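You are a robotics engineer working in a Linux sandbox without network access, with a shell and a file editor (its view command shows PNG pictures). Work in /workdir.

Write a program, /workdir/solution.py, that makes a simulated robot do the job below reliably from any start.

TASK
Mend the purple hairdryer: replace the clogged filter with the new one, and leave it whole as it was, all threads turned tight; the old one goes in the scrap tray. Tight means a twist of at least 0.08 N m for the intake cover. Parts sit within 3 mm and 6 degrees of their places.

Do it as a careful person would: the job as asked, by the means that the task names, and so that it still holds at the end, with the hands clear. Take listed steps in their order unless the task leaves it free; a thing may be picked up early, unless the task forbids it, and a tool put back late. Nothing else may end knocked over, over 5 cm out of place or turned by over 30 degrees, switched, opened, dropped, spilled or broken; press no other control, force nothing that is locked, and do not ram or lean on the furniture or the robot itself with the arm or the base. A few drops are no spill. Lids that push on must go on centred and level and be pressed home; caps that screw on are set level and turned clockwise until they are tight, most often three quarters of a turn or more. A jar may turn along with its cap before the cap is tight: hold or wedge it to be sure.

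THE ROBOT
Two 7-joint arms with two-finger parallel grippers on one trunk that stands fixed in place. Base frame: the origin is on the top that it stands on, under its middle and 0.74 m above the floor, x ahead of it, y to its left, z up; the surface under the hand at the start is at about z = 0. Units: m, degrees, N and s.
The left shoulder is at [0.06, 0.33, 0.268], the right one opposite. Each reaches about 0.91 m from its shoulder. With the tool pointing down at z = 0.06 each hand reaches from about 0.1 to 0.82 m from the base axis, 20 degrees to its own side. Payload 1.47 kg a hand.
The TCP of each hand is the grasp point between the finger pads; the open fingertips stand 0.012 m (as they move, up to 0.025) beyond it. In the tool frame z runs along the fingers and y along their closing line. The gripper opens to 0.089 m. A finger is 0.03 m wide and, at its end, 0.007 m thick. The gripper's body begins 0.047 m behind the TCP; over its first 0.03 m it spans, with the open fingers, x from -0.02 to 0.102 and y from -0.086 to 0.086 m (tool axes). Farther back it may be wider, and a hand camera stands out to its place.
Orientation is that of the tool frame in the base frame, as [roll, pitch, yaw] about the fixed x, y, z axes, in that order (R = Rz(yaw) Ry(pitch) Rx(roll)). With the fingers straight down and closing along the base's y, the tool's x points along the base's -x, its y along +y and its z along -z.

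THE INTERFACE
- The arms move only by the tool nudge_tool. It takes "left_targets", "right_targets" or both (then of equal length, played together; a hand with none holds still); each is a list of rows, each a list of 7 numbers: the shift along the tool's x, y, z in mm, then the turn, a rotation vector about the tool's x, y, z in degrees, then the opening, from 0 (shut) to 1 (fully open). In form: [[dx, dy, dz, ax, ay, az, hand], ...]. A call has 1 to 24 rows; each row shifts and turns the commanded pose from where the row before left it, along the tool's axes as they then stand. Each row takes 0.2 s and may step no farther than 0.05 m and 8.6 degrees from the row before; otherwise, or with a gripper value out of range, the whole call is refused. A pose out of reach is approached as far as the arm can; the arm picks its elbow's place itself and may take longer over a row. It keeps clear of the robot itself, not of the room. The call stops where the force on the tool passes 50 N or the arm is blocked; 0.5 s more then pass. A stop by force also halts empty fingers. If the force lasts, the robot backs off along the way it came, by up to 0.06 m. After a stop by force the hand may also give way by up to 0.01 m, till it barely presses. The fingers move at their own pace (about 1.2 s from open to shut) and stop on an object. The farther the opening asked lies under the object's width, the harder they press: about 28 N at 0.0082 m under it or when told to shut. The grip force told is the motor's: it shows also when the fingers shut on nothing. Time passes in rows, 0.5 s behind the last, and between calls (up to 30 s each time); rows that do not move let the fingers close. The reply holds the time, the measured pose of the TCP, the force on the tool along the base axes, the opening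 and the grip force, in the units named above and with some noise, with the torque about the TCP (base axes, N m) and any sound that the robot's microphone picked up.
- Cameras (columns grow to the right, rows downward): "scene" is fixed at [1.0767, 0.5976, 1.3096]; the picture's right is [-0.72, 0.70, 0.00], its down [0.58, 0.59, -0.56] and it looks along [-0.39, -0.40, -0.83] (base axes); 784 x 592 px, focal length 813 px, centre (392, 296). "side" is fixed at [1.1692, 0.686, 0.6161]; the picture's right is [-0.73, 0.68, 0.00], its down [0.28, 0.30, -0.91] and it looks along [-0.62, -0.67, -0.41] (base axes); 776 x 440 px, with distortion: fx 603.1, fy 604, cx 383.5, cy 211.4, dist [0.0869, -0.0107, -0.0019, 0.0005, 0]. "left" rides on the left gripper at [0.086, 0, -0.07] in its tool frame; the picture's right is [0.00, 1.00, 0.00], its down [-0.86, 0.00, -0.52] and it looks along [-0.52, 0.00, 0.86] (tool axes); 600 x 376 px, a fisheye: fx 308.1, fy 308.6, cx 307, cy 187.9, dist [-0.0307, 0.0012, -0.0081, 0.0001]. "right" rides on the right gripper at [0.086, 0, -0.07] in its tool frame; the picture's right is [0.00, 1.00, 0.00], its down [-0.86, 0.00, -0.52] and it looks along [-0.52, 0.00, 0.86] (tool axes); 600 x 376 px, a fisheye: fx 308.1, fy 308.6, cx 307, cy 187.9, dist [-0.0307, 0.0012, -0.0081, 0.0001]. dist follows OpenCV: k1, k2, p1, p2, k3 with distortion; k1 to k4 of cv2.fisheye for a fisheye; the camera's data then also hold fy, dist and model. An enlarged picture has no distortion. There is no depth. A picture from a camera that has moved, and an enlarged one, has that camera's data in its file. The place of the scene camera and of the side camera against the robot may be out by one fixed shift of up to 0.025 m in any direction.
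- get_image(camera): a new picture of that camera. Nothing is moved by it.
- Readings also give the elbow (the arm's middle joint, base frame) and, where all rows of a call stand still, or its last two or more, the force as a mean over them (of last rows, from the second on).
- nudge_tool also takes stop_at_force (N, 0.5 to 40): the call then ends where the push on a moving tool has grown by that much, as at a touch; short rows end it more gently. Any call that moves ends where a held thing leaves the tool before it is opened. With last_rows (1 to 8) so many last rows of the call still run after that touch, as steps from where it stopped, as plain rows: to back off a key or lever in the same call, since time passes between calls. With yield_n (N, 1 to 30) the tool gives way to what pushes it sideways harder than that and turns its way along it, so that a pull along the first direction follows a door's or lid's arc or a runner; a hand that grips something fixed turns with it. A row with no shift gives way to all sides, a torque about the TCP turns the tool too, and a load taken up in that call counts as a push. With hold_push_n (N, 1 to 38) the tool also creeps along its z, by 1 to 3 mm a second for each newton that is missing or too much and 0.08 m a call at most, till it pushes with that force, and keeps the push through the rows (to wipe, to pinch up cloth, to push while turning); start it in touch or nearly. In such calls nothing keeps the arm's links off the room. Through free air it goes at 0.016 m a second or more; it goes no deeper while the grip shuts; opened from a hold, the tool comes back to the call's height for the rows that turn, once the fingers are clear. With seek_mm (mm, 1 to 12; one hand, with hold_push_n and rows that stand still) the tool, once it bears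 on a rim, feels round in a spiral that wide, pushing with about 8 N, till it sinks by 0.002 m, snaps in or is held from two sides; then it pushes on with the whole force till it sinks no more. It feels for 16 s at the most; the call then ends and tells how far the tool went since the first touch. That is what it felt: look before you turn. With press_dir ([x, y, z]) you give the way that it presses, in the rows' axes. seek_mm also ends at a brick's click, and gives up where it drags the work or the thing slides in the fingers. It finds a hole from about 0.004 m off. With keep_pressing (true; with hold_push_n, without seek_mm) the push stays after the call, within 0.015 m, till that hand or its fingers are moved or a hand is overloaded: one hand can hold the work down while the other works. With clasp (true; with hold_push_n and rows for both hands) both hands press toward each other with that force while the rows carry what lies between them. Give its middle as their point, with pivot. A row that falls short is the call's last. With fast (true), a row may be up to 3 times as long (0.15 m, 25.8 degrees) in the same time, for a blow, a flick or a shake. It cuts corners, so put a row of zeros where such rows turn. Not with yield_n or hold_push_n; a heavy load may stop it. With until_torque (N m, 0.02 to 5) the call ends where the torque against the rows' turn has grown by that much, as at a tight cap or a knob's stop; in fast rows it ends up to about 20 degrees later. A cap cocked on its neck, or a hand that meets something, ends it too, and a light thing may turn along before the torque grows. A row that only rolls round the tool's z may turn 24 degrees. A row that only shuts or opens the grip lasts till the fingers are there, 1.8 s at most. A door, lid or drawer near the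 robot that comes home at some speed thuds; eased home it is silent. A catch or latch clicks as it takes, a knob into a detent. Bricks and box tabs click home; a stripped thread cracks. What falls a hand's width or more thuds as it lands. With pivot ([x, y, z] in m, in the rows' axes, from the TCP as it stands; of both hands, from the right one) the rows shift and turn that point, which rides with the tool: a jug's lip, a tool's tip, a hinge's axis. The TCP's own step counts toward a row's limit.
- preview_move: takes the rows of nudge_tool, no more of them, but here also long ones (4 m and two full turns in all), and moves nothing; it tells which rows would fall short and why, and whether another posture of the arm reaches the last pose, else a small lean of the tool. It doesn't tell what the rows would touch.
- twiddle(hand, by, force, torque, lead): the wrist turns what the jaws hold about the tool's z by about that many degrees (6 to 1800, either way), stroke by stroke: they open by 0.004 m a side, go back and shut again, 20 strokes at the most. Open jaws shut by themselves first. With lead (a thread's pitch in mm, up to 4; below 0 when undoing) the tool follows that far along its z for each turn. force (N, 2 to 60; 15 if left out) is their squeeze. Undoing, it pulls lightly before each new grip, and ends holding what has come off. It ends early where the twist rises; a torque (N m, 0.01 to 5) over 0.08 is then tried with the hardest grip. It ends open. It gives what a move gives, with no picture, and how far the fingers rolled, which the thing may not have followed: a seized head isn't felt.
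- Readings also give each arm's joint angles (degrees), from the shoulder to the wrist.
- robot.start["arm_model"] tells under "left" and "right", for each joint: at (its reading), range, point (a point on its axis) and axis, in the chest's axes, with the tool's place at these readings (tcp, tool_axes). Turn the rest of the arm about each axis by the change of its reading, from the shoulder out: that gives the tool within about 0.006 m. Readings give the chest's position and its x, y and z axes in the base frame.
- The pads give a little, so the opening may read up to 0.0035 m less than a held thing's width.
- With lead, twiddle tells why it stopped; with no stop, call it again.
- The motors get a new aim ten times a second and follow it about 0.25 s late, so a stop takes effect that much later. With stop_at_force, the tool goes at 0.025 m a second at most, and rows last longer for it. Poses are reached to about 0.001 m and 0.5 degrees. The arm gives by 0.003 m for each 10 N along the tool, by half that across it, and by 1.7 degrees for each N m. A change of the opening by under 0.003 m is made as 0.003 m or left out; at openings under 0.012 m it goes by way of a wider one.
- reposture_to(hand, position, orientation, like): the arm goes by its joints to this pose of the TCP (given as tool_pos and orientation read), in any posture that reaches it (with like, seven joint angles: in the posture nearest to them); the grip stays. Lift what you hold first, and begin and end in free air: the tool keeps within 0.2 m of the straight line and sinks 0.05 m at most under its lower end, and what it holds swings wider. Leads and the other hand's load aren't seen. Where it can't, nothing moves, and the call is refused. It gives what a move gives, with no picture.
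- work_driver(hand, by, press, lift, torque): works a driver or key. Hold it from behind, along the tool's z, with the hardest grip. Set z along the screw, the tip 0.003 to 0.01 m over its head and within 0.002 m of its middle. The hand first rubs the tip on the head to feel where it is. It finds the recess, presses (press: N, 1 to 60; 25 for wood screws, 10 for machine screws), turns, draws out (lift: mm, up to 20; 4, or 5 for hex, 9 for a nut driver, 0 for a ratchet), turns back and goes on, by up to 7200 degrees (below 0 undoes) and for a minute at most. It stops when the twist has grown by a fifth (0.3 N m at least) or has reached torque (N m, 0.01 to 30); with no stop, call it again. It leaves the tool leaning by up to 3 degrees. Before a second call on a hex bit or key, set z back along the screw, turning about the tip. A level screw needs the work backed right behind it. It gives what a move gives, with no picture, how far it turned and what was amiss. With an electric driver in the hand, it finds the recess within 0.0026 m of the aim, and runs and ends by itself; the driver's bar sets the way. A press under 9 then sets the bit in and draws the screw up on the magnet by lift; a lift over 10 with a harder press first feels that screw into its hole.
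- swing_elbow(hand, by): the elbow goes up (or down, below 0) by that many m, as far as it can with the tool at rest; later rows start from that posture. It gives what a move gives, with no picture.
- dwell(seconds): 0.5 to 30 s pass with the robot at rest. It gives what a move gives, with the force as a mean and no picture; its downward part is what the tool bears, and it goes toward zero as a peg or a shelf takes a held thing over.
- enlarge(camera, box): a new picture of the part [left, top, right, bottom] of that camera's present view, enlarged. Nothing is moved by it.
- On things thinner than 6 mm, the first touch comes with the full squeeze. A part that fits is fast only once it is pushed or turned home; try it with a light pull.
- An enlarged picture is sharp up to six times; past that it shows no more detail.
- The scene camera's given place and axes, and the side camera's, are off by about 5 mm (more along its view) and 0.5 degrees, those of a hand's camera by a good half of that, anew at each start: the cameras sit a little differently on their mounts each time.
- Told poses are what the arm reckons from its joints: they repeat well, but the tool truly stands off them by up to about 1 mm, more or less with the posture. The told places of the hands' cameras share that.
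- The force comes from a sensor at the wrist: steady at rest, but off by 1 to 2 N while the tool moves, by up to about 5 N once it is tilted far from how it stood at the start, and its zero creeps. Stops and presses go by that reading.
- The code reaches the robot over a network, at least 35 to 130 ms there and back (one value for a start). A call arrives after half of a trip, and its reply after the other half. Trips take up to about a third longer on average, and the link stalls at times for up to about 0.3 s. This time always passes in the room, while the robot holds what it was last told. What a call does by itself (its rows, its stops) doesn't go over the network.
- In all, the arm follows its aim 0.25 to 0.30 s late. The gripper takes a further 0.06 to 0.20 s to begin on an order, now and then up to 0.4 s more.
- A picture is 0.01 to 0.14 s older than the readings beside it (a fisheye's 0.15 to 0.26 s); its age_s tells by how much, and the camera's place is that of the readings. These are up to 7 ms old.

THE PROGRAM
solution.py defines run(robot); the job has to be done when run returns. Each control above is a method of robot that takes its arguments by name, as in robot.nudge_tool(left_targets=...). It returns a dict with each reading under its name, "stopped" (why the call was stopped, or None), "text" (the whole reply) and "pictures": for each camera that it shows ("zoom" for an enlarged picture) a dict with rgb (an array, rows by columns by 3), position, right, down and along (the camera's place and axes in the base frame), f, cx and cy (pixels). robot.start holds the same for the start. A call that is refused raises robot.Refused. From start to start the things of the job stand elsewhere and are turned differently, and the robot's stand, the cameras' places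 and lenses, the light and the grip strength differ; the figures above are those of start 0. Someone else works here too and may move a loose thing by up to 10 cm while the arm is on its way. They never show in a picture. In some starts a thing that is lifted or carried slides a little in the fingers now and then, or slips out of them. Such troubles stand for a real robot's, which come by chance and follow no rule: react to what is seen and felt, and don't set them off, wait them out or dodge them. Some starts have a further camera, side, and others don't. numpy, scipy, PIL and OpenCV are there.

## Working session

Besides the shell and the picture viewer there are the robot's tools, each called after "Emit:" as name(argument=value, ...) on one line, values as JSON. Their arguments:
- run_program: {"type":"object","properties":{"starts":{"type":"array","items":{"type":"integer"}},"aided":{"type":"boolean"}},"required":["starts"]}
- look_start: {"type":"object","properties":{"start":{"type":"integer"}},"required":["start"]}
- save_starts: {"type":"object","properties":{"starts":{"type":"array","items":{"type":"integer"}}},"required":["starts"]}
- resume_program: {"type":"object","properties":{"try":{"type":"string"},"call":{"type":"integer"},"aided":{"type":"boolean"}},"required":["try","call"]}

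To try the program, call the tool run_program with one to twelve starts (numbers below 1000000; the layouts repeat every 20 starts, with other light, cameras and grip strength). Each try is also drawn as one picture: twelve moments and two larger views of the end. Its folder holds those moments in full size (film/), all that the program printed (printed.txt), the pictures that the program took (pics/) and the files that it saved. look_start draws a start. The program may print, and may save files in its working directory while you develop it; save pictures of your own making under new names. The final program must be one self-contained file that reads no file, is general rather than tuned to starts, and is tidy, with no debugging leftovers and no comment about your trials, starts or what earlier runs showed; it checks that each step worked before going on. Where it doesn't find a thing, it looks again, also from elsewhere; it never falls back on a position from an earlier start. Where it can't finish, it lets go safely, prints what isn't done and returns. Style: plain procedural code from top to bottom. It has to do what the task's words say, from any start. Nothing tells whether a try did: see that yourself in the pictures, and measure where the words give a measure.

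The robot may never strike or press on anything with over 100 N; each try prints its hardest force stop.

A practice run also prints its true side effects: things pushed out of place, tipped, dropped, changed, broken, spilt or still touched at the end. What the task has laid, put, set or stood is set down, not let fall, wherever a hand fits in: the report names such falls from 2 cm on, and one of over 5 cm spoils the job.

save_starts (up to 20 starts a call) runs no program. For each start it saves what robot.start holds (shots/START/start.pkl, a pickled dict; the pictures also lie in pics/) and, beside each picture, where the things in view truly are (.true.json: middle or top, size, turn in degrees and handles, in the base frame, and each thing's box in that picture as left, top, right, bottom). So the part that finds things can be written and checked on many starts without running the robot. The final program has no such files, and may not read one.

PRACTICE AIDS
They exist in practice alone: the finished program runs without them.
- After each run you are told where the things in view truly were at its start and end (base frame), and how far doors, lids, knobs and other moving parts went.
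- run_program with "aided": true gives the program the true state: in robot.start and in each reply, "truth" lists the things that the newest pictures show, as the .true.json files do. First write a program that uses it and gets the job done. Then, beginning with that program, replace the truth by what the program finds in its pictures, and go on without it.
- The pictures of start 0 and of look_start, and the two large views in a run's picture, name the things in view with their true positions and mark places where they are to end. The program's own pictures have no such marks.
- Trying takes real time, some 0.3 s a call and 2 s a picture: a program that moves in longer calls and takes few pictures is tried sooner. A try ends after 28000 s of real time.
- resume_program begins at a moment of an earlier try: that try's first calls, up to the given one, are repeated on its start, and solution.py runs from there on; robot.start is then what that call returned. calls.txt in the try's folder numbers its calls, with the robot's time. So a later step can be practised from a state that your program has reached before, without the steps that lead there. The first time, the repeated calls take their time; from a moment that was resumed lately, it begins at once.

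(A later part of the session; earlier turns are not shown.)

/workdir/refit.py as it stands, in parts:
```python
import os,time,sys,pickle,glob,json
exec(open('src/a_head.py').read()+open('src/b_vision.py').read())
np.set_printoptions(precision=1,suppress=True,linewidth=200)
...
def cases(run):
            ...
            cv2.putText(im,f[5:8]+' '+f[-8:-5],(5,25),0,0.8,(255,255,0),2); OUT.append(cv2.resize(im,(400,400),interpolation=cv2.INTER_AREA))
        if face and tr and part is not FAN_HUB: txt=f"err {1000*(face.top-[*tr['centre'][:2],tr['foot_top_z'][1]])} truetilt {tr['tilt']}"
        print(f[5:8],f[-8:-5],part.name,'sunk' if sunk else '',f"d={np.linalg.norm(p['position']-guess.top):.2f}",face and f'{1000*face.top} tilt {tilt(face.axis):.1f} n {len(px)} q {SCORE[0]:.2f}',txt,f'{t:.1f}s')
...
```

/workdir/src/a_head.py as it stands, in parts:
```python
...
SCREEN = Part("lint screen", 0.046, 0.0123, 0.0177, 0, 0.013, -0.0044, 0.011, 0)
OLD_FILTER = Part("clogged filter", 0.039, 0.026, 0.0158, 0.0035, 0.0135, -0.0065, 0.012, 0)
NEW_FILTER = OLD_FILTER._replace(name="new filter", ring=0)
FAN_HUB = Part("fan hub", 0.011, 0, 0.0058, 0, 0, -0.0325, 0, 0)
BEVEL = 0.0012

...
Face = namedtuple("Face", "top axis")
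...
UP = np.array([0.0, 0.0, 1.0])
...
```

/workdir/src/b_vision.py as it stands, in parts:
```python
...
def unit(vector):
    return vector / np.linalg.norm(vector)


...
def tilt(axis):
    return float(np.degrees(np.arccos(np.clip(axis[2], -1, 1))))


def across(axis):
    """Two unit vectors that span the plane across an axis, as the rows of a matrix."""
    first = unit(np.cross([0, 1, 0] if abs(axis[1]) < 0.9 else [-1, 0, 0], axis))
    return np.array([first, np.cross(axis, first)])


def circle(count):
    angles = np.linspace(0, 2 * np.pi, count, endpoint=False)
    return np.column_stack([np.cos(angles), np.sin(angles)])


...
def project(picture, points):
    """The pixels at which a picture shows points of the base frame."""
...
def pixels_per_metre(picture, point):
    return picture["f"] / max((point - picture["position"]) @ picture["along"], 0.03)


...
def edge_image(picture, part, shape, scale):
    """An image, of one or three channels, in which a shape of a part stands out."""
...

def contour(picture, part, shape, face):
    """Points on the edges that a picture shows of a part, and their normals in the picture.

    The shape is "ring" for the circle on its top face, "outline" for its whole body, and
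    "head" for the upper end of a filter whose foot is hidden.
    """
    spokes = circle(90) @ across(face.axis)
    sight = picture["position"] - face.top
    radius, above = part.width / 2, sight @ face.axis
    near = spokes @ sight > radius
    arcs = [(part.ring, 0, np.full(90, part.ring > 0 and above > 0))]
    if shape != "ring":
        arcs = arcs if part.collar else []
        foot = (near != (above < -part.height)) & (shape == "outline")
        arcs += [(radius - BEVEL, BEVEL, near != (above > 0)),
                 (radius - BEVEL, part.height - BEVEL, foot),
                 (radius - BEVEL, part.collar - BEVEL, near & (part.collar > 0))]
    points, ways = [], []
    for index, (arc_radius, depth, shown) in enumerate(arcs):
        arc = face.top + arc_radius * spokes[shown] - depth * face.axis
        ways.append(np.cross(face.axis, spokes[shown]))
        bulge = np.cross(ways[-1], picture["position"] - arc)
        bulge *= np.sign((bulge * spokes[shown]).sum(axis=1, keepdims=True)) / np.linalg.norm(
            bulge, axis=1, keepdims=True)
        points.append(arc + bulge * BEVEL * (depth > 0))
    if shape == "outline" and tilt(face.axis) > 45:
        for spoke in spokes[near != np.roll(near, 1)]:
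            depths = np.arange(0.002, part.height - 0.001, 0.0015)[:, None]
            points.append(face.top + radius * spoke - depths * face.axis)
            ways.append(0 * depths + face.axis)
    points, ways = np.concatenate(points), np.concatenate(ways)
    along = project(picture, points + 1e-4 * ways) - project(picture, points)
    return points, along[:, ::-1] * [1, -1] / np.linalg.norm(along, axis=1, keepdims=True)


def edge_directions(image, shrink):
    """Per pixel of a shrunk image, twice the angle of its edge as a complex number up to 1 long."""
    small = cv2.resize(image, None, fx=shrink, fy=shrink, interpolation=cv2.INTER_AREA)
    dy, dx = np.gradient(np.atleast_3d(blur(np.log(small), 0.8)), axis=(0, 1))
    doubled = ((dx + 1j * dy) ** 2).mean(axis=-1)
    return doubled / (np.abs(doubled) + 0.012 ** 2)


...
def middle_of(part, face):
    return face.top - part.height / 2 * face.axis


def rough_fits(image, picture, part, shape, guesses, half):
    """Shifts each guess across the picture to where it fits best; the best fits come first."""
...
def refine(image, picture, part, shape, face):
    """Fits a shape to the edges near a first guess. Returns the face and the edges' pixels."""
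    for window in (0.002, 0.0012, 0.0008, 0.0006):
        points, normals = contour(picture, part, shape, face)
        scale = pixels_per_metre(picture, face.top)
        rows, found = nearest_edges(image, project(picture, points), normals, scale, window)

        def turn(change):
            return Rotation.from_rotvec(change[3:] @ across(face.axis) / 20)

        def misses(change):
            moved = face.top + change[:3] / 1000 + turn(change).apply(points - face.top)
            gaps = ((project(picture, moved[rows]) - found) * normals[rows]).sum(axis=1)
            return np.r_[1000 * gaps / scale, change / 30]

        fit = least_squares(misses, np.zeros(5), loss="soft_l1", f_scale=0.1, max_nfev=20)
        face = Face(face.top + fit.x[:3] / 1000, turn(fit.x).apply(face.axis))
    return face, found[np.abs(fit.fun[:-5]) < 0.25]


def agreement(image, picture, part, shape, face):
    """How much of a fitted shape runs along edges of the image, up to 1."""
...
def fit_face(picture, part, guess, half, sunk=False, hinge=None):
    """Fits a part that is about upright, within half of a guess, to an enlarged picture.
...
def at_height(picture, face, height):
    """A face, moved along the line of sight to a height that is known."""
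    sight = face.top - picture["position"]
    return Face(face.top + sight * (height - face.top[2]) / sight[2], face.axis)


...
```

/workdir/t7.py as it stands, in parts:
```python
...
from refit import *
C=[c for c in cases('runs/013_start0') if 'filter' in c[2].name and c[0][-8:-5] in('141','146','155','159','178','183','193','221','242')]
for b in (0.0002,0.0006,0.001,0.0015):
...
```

```bash
cd /workdir && cat > t8.py <<'E'
from refit import *
O=[]
for run,ns in (('runs/013_start0',('193','197')),('runs/014_start0',('205','217','246','271'))):
  for f,p,part,guess,half,sunk,old,tr,T in cases(run):
    if f[-8:-5] not in ns: continue
    face,px=fit_face(p,part,guess,half,sunk,p['right'])
    sc=pixels_per_metre(p,face.top); image=edge_image(p,part,'outline',sc)
    shrink=3000/sc; D=edge_directions(image,shrink)
    pts,nr=contour(p,part,'outline',face); q=project(p,pts); k=np.round((q+.5)*shrink-.5).astype(int)
    a=np.real(D[k[:,1],k[:,0]]*np.conj(nr@[1,1j])**2)
    c=project(p,middle_of(part,face)).astype(int); x0,y0=max(c[0]-170,0),max(c[1]-170,0)
    im=cv2.resize(p['rgb'][y0:y0+340,x0:x0+340],(530,530),interpolation=cv2.INTER_CUBIC)
    for u,v in zip(q,a): cv2.circle(im,tuple(((u-[x0,y0]+.5)*530/340).astype(int).tolist()),2,(0,255,0) if v>0.7 else (255,255,0) if v>0.3 else (255,0,0),-1)
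    O.append(im); print(f,sc,tr['centre'],tr['tilt'],guess.top)
cv2.imwrite('m.png',np.vstack([np.hstack(O[:3]),np.hstack(O[3:])])[...,::-1])
E
python3 t8.py
```

```text
runs/013_start0/pics/193_zoom 6831.905272477638 [0.554, 0.062, 0.244] 1 [0.6 0.1 0.3]
runs/013_start0/pics/197_zoom 6603.770008640132 [0.554, 0.062, 0.244] 0 [0.6 0.1 0.3]
runs/014_start0/pics/205_zoom 6811.083000685558 [0.553, 0.064, 0.243] 0 [0.6 0.1 0.3]
runs/014_start0/pics/217_zoom 7075.730077522171 [0.554, 0.064, 0.243] 1 [0.6 0.1 0.2]
runs/014_start0/pics/246_zoom 6487.118011802557 [0.553, 0.064, 0.242] 3 [0.6 0.1 0.3]
runs/014_start0/pics/271_zoom 6561.656147432327 [0.552, 0.063, 0.242] 3 [0.6 0.1 0.3]
```

View /workdir/m.png

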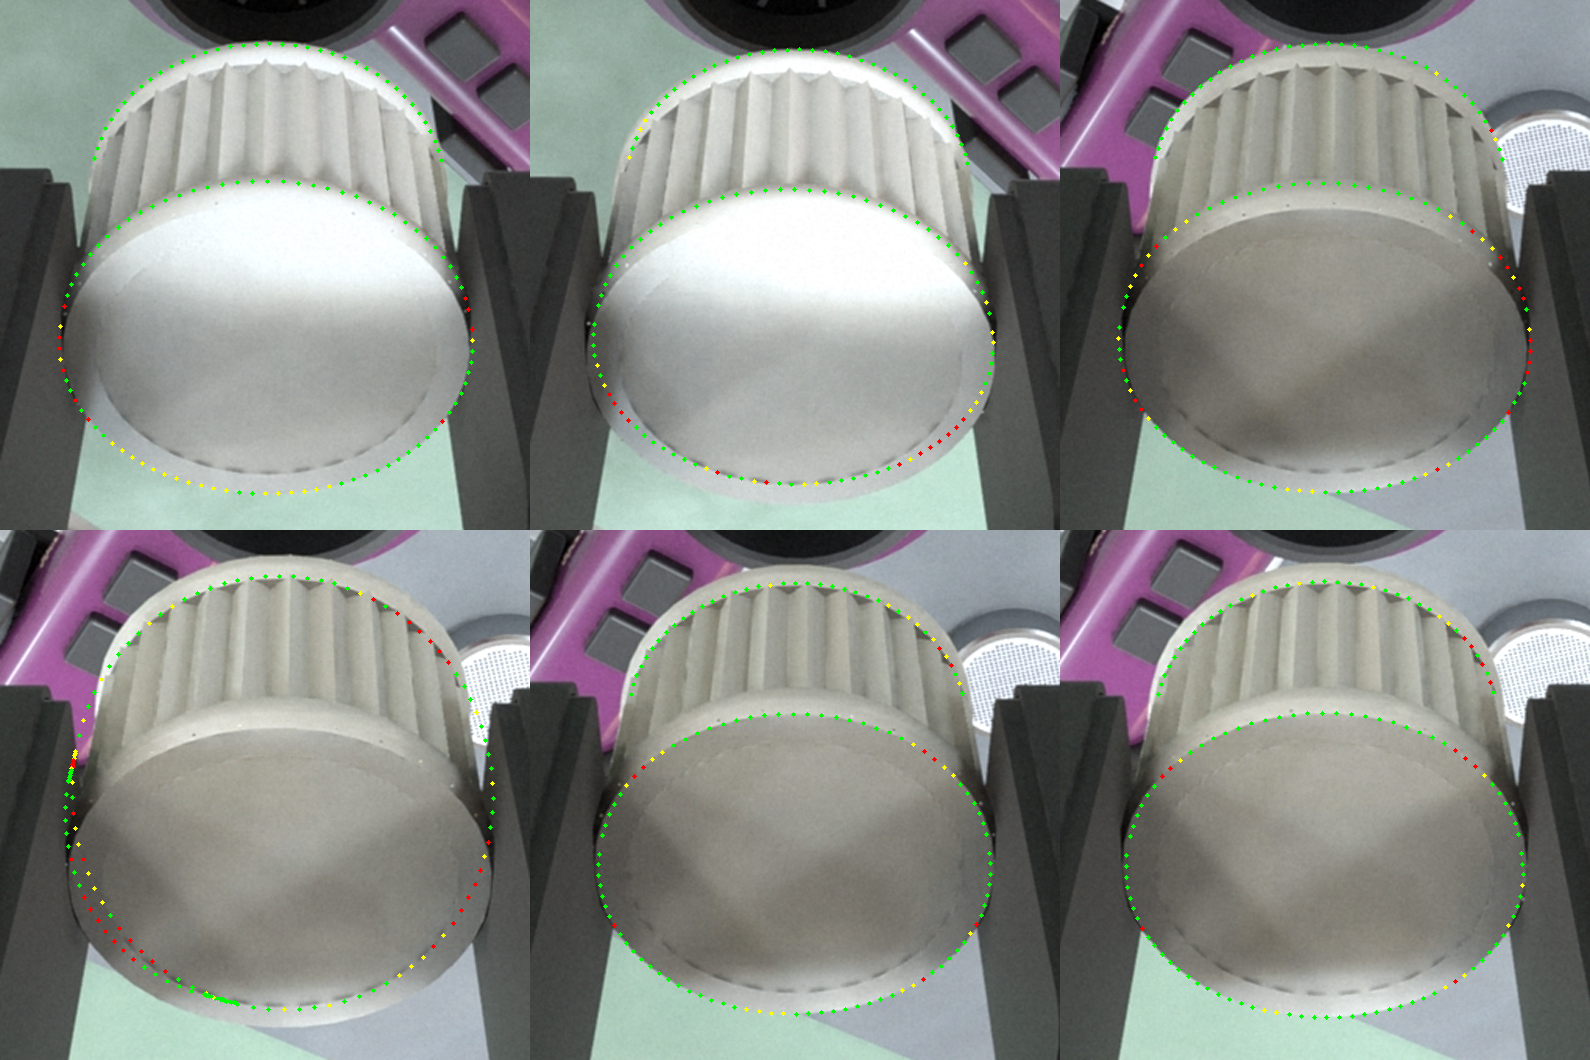

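```bash
cd /workdir && python3 - <<'E'
s=open('src/b_vision.py').read()
a=s.index('    spokes = circle(90) @ across(face.axis)\n    sight'); b=s.index("    along = project(picture, points + 1e-4")
s=s[:a]+'''    spokes = circle(90) @ across(face.axis)
    sight = picture["position"] - face.top
    radius = part.width / 2 - BEVEL
    wall = spokes @ sight > radius
    top = np.full(90, sight @ face.axis > 0)
    bottom = np.full(90, sight @ face.axis < -part.height)
    arcs = [(part.ring, 0, top)] if shape == "ring" or part.collar else []
    if shape != "ring":
        arcs += [(radius, 0, top | wall), (radius, part.collar, wall & (part.collar > 0))]
    if shape == "outline":
        arcs += [(radius, part.height, bottom | wall),
                 (radius, part.height - part.collar, wall & (part.collar > 0))]
    points = [face.top + r * spokes[shown] - depth * face.axis for r, depth, shown in arcs]
    ways = [np.cross(face.axis, spokes[shown]) for _, _, shown in arcs]
    if shape == "outline":
        depths = np.arange(0.002, part.height - 0.001, 0.0015)[:, None]
        for spoke in spokes[wall != np.roll(wall, 1)] if 60 < tilt(face.axis) < 120 else []:
            points.append(face.top + radius * spoke - depths * face.axis)
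            ways.append(0 * depths + face.axis)
    points, ways = np.concatenate(points), np.concatenate(ways)
'''+s[b:]
s=s.replace('for window in (0.002, 0.0012, 0.0008, 0.0006):','for window in (0.0016, 0.001, 0.0007, 0.0006):').replace('loss="soft_l1", f_scale=0.1, max_nfev=20','loss="cauchy", f_scale=200 * window, max_nfev=20')
open('src/b_vision.py','w').write(s)
s=open('src/a_head.py').read()
s=s.replace('_replace(name="new filter", ring=0)','_replace(name="new filter")').replace('BEVEL = 0.0012','BEVEL = 0.0003')
open('src/a_head.py','w').write(s)
E
cat > t7.py <<'E'
import refit
from refit import *
C=[c for c in cases('runs/013_start0') if 'filter' in c[2].name and c[0][-8:-5] in('141','146','155','178','183','193','221','242')]+[c for c in cases('runs/014_start0') if c[0][-8:-5] in('197','205','208')]
for b in (0.0,0.0002,0.0004):
  for t in (0.002,0.0025,0.003,0.0035):
    refit.BEVEL=b; out=[];E=[]
    for f,p,part,guess,half,sunk,old,tr,T in C:
        part=part._replace(collar=t); shape='head' if sunk else 'outline'
        im=edge_image(p,part,shape,pixels_per_metre(p,guess.top))
        face=rough_fits(im,p,part,shape,[Face(np.array([*tr['centre'][:2],tr['foot_top_z'][1]]),UP)],0.002)[0]
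        for i in range(2): face,px=refine(im,p,part,shape,face)
        out.append((agreement(im,p,part,shape,face),len(px),abs(tilt(face.axis)-tr['tilt']))); E.append(1000*(face.top[2]-tr['foot_top_z'][1]))
    print(b,t,np.round(np.mean(out,0)*[100,1,1],1),np.array(E))
E
python3 t7.py
```

```text
0.0 0.002 [ 66.5 180.5   1.1] [ 1.1  0.8 -1.5  0.2 -0.6 -0.4 -1.3 -0.9 -0.6 -1.1  0.2]
0.0 0.0025 [ 64.6 180.2   1.2] [ 0.9  0.8 -0.1  0.3 -0.3 -1.3 -1.  -0.5  0.1 -1.1 -0.7]
0.0 0.003 [ 65.  184.5   1.1] [ 0.5  0.6 -0.1  0.5 -0.2 -2.2 -2.4 -1.8 -1.2 -1.5 -1.5]
0.0 0.0035 [ 64.9 188.1   1. ] [ 0.9  0.7 -1.5  0.8 -2.2 -2.1 -2.  -1.7 -1.3 -2.  -2.2]
0.0002 0.002 [ 67.4 177.8   1.1] [ 1.5  1.1 -0.1  1.2  0.1 -0.1 -0.4 -0.3 -0.  -0.7 -0.4]
0.0002 0.0025 [ 66.8 185.1   1.2] [ 1.5  1.1 -0.8  1.3  0.6 -1.3 -0.5  0.1  0.5 -0.4 -0.6]
0.0002 0.003 [ 67.2 184.2   1. ] [ 1.6  1.1 -0.9  1.6  0.9 -1.5 -1.6 -1.6 -0.5 -1.8 -2. ]
0.0002 0.0035 [ 66.9 190.9   1.1] [ 1.4  0.9 -0.9  0.2 -1.3 -0.8 -1.3 -1.  -0.7 -1.4 -1.6]
0.0004 0.002 [ 69.3 201.5   1. ] [ 1.3  1.1 -0.1  2.4  1.  -0.1 -0.1  0.2  0.6  0.2  0.1]
0.0004 0.0025 [ 68.1 203.6   0.9] [ 1.5  1.  -0.2  2.5  1.2 -0.2 -0.2  0.8  0.4  0.1 -0.1]
0.0004 0.003 [ 69.  204.5   0.9] [ 1.6  1.1 -0.5  2.8  1.1 -0.7 -0.7 -0.9  0.1 -1.  -1. ]
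0.0004 0.0035 [ 69.  221.2   0.7] [ 1.8  1.2 -0.4  3.  -0.6 -0.5 -0.4 -0.6  0.  -0.7 -0.9]
```

```bash
cd /workdir && cat > t9.py <<'E'
from refit import *
O=[]
for run,ns in (('runs/013_start0',('155','183')),('runs/014_start0',('193','197','205'))):
  for f,p,part,guess,half,sunk,old,tr,T in cases(run):
    if f[-8:-5] not in ns: continue
    face,px=fit_face(p,part,Face(np.array([*tr['centre'][:2],tr['foot_top_z'][1]]),UP),0.003)
    face=at_height(p,Face(face.top,UP),{'155':0.2532,'205':0.2565}.get(f[-8:-5],0.0346))
    sc=pixels_per_metre(p,face.top); image=edge_image(p,part,'outline',sc)
    D=edge_directions(image,1.0)
    spokes=circle(180)@across(UP); sight=p['position']-face.top
    c=spokes@unit(sight*[1,1,0])
    maps=[]
    for sel in (c>0.3,c<-0.1):
        M=np.zeros((150,50))
        for i,d in enumerate(np.arange(150)*0.0002-0.002):
            for j,r in enumerate(np.arange(50)*0.00015+0.0145):
                P=face.top+r*spokes[sel]-d*UP; q=project(p,P); t=project(p,P+1e-4*np.cross(UP,spokes[sel]))-q
                n=(t[:,1]-1j*t[:,0]); n/=abs(n); k=np.clip(np.round(q).astype(int),0,np.array(D.shape[::-1])-1)
                M[i,j]=np.real(D[k[:,1],k[:,0]]*np.conj(n)**2).mean()
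        maps.append(M)
        pk=(M>=cv2.dilate(M,np.ones((9,9))))&(M>0.3)
        print(f[-8:-5],'near' if len(maps)==1 else 'far',[(round(14.5+j*.15,1),round(i*.2-2,1),round(M[i,j],2)) for i,j in np.argwhere(pk).tolist()])
    O.append(np.hstack(maps))
cv2.imwrite('m.png',cv2.resize(cv2.applyColorMap((np.clip(np.hstack(O),0,1)*255).astype(np.uint8),cv2.COLORMAP_JET),None,fx=3,fy=4,interpolation=0))
E
python3 t9.py | sed 's/np.float64//g'
```

```text
155 near [(15.8, -0.2, (0.97)), (18.7, 0.2, (0.81)), (19.4, 3.2, (0.86)), (16.6, 7.0, (0.83)), (19.0, 21.4, (0.83)), (19.4, 24.8, (0.99)), (17.2, 27.4, (0.77)), (15.1, 27.8, (0.49))]
155 far [(18.7, -0.2, (0.93)), (15.8, 0.0, (0.98)), (19.3, 3.2, (0.49)), (20.1, 3.6, (0.51))]
183 near [(16.0, 0.0, (0.39)), (18.9, 0.2, (0.88)), (18.4, 4.0, (0.87)), (19.8, 24.6, (0.97)), (18.9, 27.6, (0.92)), (15.2, 27.8, (0.39))]
183 far [(16.0, 0.2, (0.69)), (19.0, 0.2, (0.99)), (20.2, 3.6, (0.34)), (21.1, 4.4, (0.34))]
193 near [(16.0, -0.4, (0.49)), (19.8, 1.6, (0.93)), (20.9, 17.2, (0.65)), (19.0, 21.6, (0.78)), (19.8, 24.6, (0.98))]
193 far [(19.6, 0.6, (0.98))]
197 near [(16.0, 0.0, (0.31)), (19.0, 0.0, (0.59)), (19.0, 2.8, (0.87)), (21.6, 18.2, (0.62)), (19.0, 22.2, (0.82)), (19.8, 25.0, (0.98))]
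197 far [(15.1, -0.8, (0.4)), (16.0, 0.0, (0.43)), (19.3, 0.6, (0.87)), (20.6, 3.8, (0.33))]
205 near [(18.7, 0.0, (0.81)), (19.9, 1.6, (0.55)), (16.3, 3.2, (0.41)), (18.6, 4.0, (0.59)), (14.9, 4.8, (0.39)), (17.5, 5.4, (0.57)), (14.5, 9.2, (0.41)), (19.9, 20.4, (0.79)), (19.3, 21.4, (0.83)), (18.9, 22.4, (0.84)), (19.4, 25.2, (0.86)), (17.6, 27.8, (0.61))]
205 far [(15.6, -0.4, (0.63)), (18.9, 0.2, (0.82)), (20.2, 3.6, (0.42)), (18.2, 4.0, (0.33)), (21.4, 4.6, (0.37)), (21.2, 6.4, (0.36))]
```

```bash
cd /workdir && python3 - <<'E'
s=open('src/b_vision.py').read()
a=s.index('def contour'); b=s.index("    along = project(picture, points + 1e-4")
s=s[:a]+'''def contour(picture, part, shape, face):
    """Points on the edges that a picture shows of a part, and their normals in the picture.

    The shape is "ring" for the circle on its top face, "outline" for its whole body, and
    "head" for the upper end of a filter whose foot is hidden.
    """
    spokes = circle(90) @ across(face.axis)
    sight = picture["position"] - face.top
    radius, foot = part.width / 2, part.height
    wall = spokes @ sight > radius
    top, bottom = sight @ face.axis > 0, sight @ face.axis < -foot
    # Each arc has a radius, a depth under the top, a rounding, and the spokes on which it shows.
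    arcs = [(part.ring, 0, 0, np.full(90, top))] if shape == "ring" or part.collar else []
    if shape != "ring":
        arcs += [(radius - BEVEL, BEVEL, BEVEL, wall != top)]
    if shape == "outline":
        arcs += [(radius - BEVEL, foot - BEVEL, BEVEL, wall != bottom)]
    if shape != "ring" and part.collar and top:
        arcs += [(radius - BEVEL, part.collar - BEVEL, BEVEL, wall), (radius - 0.0007, 0, 0, wall)]
    if shape == "outline" and part.collar and top:
        arcs += [(radius - 0.0007, foot - part.collar, 0, wall)]
    points, ways = [], []
    for arc_radius, depth, rounding, shown in arcs:
        arc = face.top + arc_radius * spokes[shown] - depth * face.axis
        ways.append(np.cross(face.axis, spokes[shown]))
        out = np.cross(ways[-1], sight)
        out *= np.sign(np.sum(out * spokes[shown], axis=1, keepdims=True))
        points.append(arc + rounding * out / np.linalg.norm(out, axis=1, keepdims=True))
    if shape == "outline" and 60 < tilt(face.axis) < 120:
        depths = np.arange(0.002, foot - 0.001, 0.0015)[:, None]
        for spoke in spokes[wall != np.roll(wall, 1)]:
            points.append(face.top + radius * spoke - depths * face.axis)
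            ways.append(0 * depths + face.axis)
    points, ways = np.concatenate(points), np.concatenate(ways)
'''+s[b:]
open('src/b_vision.py','w').write(s)
s=open('src/a_head.py').read()
s=s.replace('BEVEL = 0.0003','BEVEL = 0.0013').replace('0.0158, 0.0035','0.0159, 0.0037')
open('src/a_head.py','w').write(s)
E
python3 refit.py filter runs/013_start0 | sed -n '1,16p' | cut -c5-;  python3 refit.py "new filter" runs/014_start0 | head -22 | cut -c5-
```

```text
065 new filter  d=0.32 [695.3  80.1  37. ] tilt 0.2 n 171 q 0.62 err [1.3 1.1 3. ] truetilt 0 0.7s
138 clogged filter sunk d=0.20 [553.4  63.8 183.5] tilt 0.6 n 219 q 0.98 err [ 0.4 -0.2  1.5] truetilt 0 0.2s
141 clogged filter sunk d=0.16 [553.2  63.8 183. ] tilt 0.6 n 217 q 0.96 err [ 0.2 -0.2  1. ] truetilt 0 0.1s
146 clogged filter sunk d=0.12 [553.2  64.1 182.9] tilt 0.4 n 219 q 0.95 err [0.2 0.1 0.9] truetilt 0 0.1s
155 clogged filter  d=0.12 [150.5  95.8 253. ] tilt 0.4 n 285 q 0.89 err [ 0.5 -0.2  0. ] truetilt 0 0.1s
159 clogged filter  d=0.12 [151.   97.3  57.6] tilt 4.4 n 271 q 0.89 err [ 1.   0.3 -2.4] truetilt 5 0.2s
169 clogged filter  d=0.32 [150.1  95.9  30.7] tilt 0.0 n 281 q 0.93 err [ 0.1 -1.1  0.7] truetilt 0 0.2s
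175 new filter  d=0.31 [694.9  78.5  37.4] tilt 0.1 n 152 q 0.58 err [ 0.9 -0.5  3.4] truetilt 0 0.7s
178 new filter  d=0.16 [694.8  79.3  34.9] tilt 0.6 n 196 q 0.58 err [0.8 0.3 0.9] truetilt 0 0.5s
183 new filter  d=0.12 [694.7  79.3  34.2] tilt 0.5 n 237 q 0.78 err [0.7 0.3 0.2] truetilt 0 0.5s
193 new filter  d=0.12 [554.5  62.3 257.3] tilt 0.6 n 235 q 0.61 err [0.5 0.3 0.3] truetilt 1 0.6s
197 new filter  d=0.12 [553.7  62.9 257.3] tilt 0.3 n 224 q 0.58 err [-0.3  0.9  0.3] truetilt 0 0.5s
201 new filter  d=0.12 [554.5  63.6 257.3] tilt 0.2 n 233 q 0.58 err [0.5 0.6 0.3] truetilt 0 0.6s
205 new filter  d=0.12 [555.3  62.8 257.8] tilt 0.8 n 241 q 0.60 err [ 0.3 -0.2 -0.2] truetilt 1 0.6s
209 new filter  d=0.12 [554.5  63.7 257.5] tilt 0.4 n 225 q 0.57 err [0.5 0.7 0.5] truetilt 0 0.5s
213 new filter  d=0.12 [554.5  63.7 257.5] tilt 0.3 n 240 q 0.59 err [0.5 0.7 0.5] truetilt 0 0.6s
065 new filter  d=0.32 [695.1  80.3  37.1] tilt 0.4 n 182 q 0.64 err [1.1 1.3 3.1] truetilt 0 0.6s
189 new filter  d=0.31 [695.4  80.   37.6] tilt 0.5 n 177 q 0.65 err [1.4 1.  3.6] truetilt 0 0.6s
193 new filter  d=0.16 [695.3  79.5  35.5] tilt 0.1 n 260 q 0.70 err [1.3 0.5 1.5] truetilt 0 0.4s
197 new filter  d=0.12 [695.1  79.6  34.8] tilt 0.1 n 260 q 0.66 err [1.1 0.6 0.8] truetilt 0 0.5s
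205 new filter  d=0.12 [553.8  64.3 256.6] tilt 0.4 n 260 q 0.64 err [0.8 0.3 0.6] truetilt 0 0.5s
208 new filter  d=0.12 [568.5  72.9 196.1] tilt 9.8 n 178 q 0.63 err [14.5  8.9 -2.9] truetilt 0 0.6s
217 new filter  d=0.12 [561.5  68.2 247.5] tilt 23.0 n 136 q 0.39 err [ 7.5  4.2 -8.5] truetilt 1 0.6s
220 new filter  d=0.13 [567.8  72.1 191.2] tilt 27.9 n 136 q 0.49 err [ 12.8   7.1 -12.8] truetilt 8 0.6s
230 new filter sunk d=0.20 [552.8  62.5 186.2] tilt 8.2 n 150 q 0.57 err [-0.2 -0.5 -1.8] truetilt 8 0.5s
233 new filter sunk d=0.16 [552.7  62.7 185.4] tilt 7.8 n 155 q 0.53 err [-0.3 -0.3 -2.6] truetilt 8 0.5s
238 new filter sunk d=0.12 [553.   62.7 185.7] tilt 8.1 n 170 q 0.50 err [-0.  -0.3 -2.3] truetilt 8 0.4s
246 new filter  d=0.12 [554.7  64.3 256. ] tilt 2.8 n 260 q 0.62 err [ 1.7  0.3 -1. ] truetilt 3 0.5s
249 new filter  d=0.13 [558.   67.9 201.7] tilt 2.6 n 259 q 0.62 err [ 1.   0.9 -0.3] truetilt 3 0.5s
259 new filter  d=0.13 [554.   64.5 255.9] tilt 3.3 n 258 q 0.61 err [ 1.   0.5 -1.1] truetilt 3 0.5s
262 new filter  d=0.13 [566.7  72.9 191.7] tilt 18.5 n 157 q 0.55 err [ 12.7   6.9 -12.3] truetilt 7 0.6s
271 new filter  d=0.12 [553.  64. 256.] tilt 3.1 n 262 q 0.61 err [ 1.  1. -1.] truetilt 3 0.5s
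274 new filter  d=0.12 [563.9  70.3 191. ] tilt 3.1 n 158 q 0.55 err [10.9  6.3 -7. ] truetilt 0 0.6s
282 new filter  d=0.12 [553.4  64.5 255.1] tilt 3.1 n 258 q 0.63 err [ 1.4  0.5 -0.9] truetilt 3 0.5s
285 new filter  d=0.12 [564.8  71.9 189.9] tilt 3.2 n 180 q 0.64 err [11.8  6.9 -9.1] truetilt 2 0.6s
291 new filter  d=0.12 [553.7  64.9 256. ] tilt 2.8 n 263 q 0.62 err [ 1.7  0.9 -1. ] truetilt 3 0.5s
294 new filter  d=0.12 [566.1  72.6 191.9] tilt 2.2 n 177 q 0.65 err [13.1  7.6 -7.1] truetilt 2 0.6s
301 new filter  d=0.12 [564.6  67.7 247.6] tilt 63.3 n 164 q 0.43 err [11.6  4.7 -8.4] truetilt 3 0.6s
```

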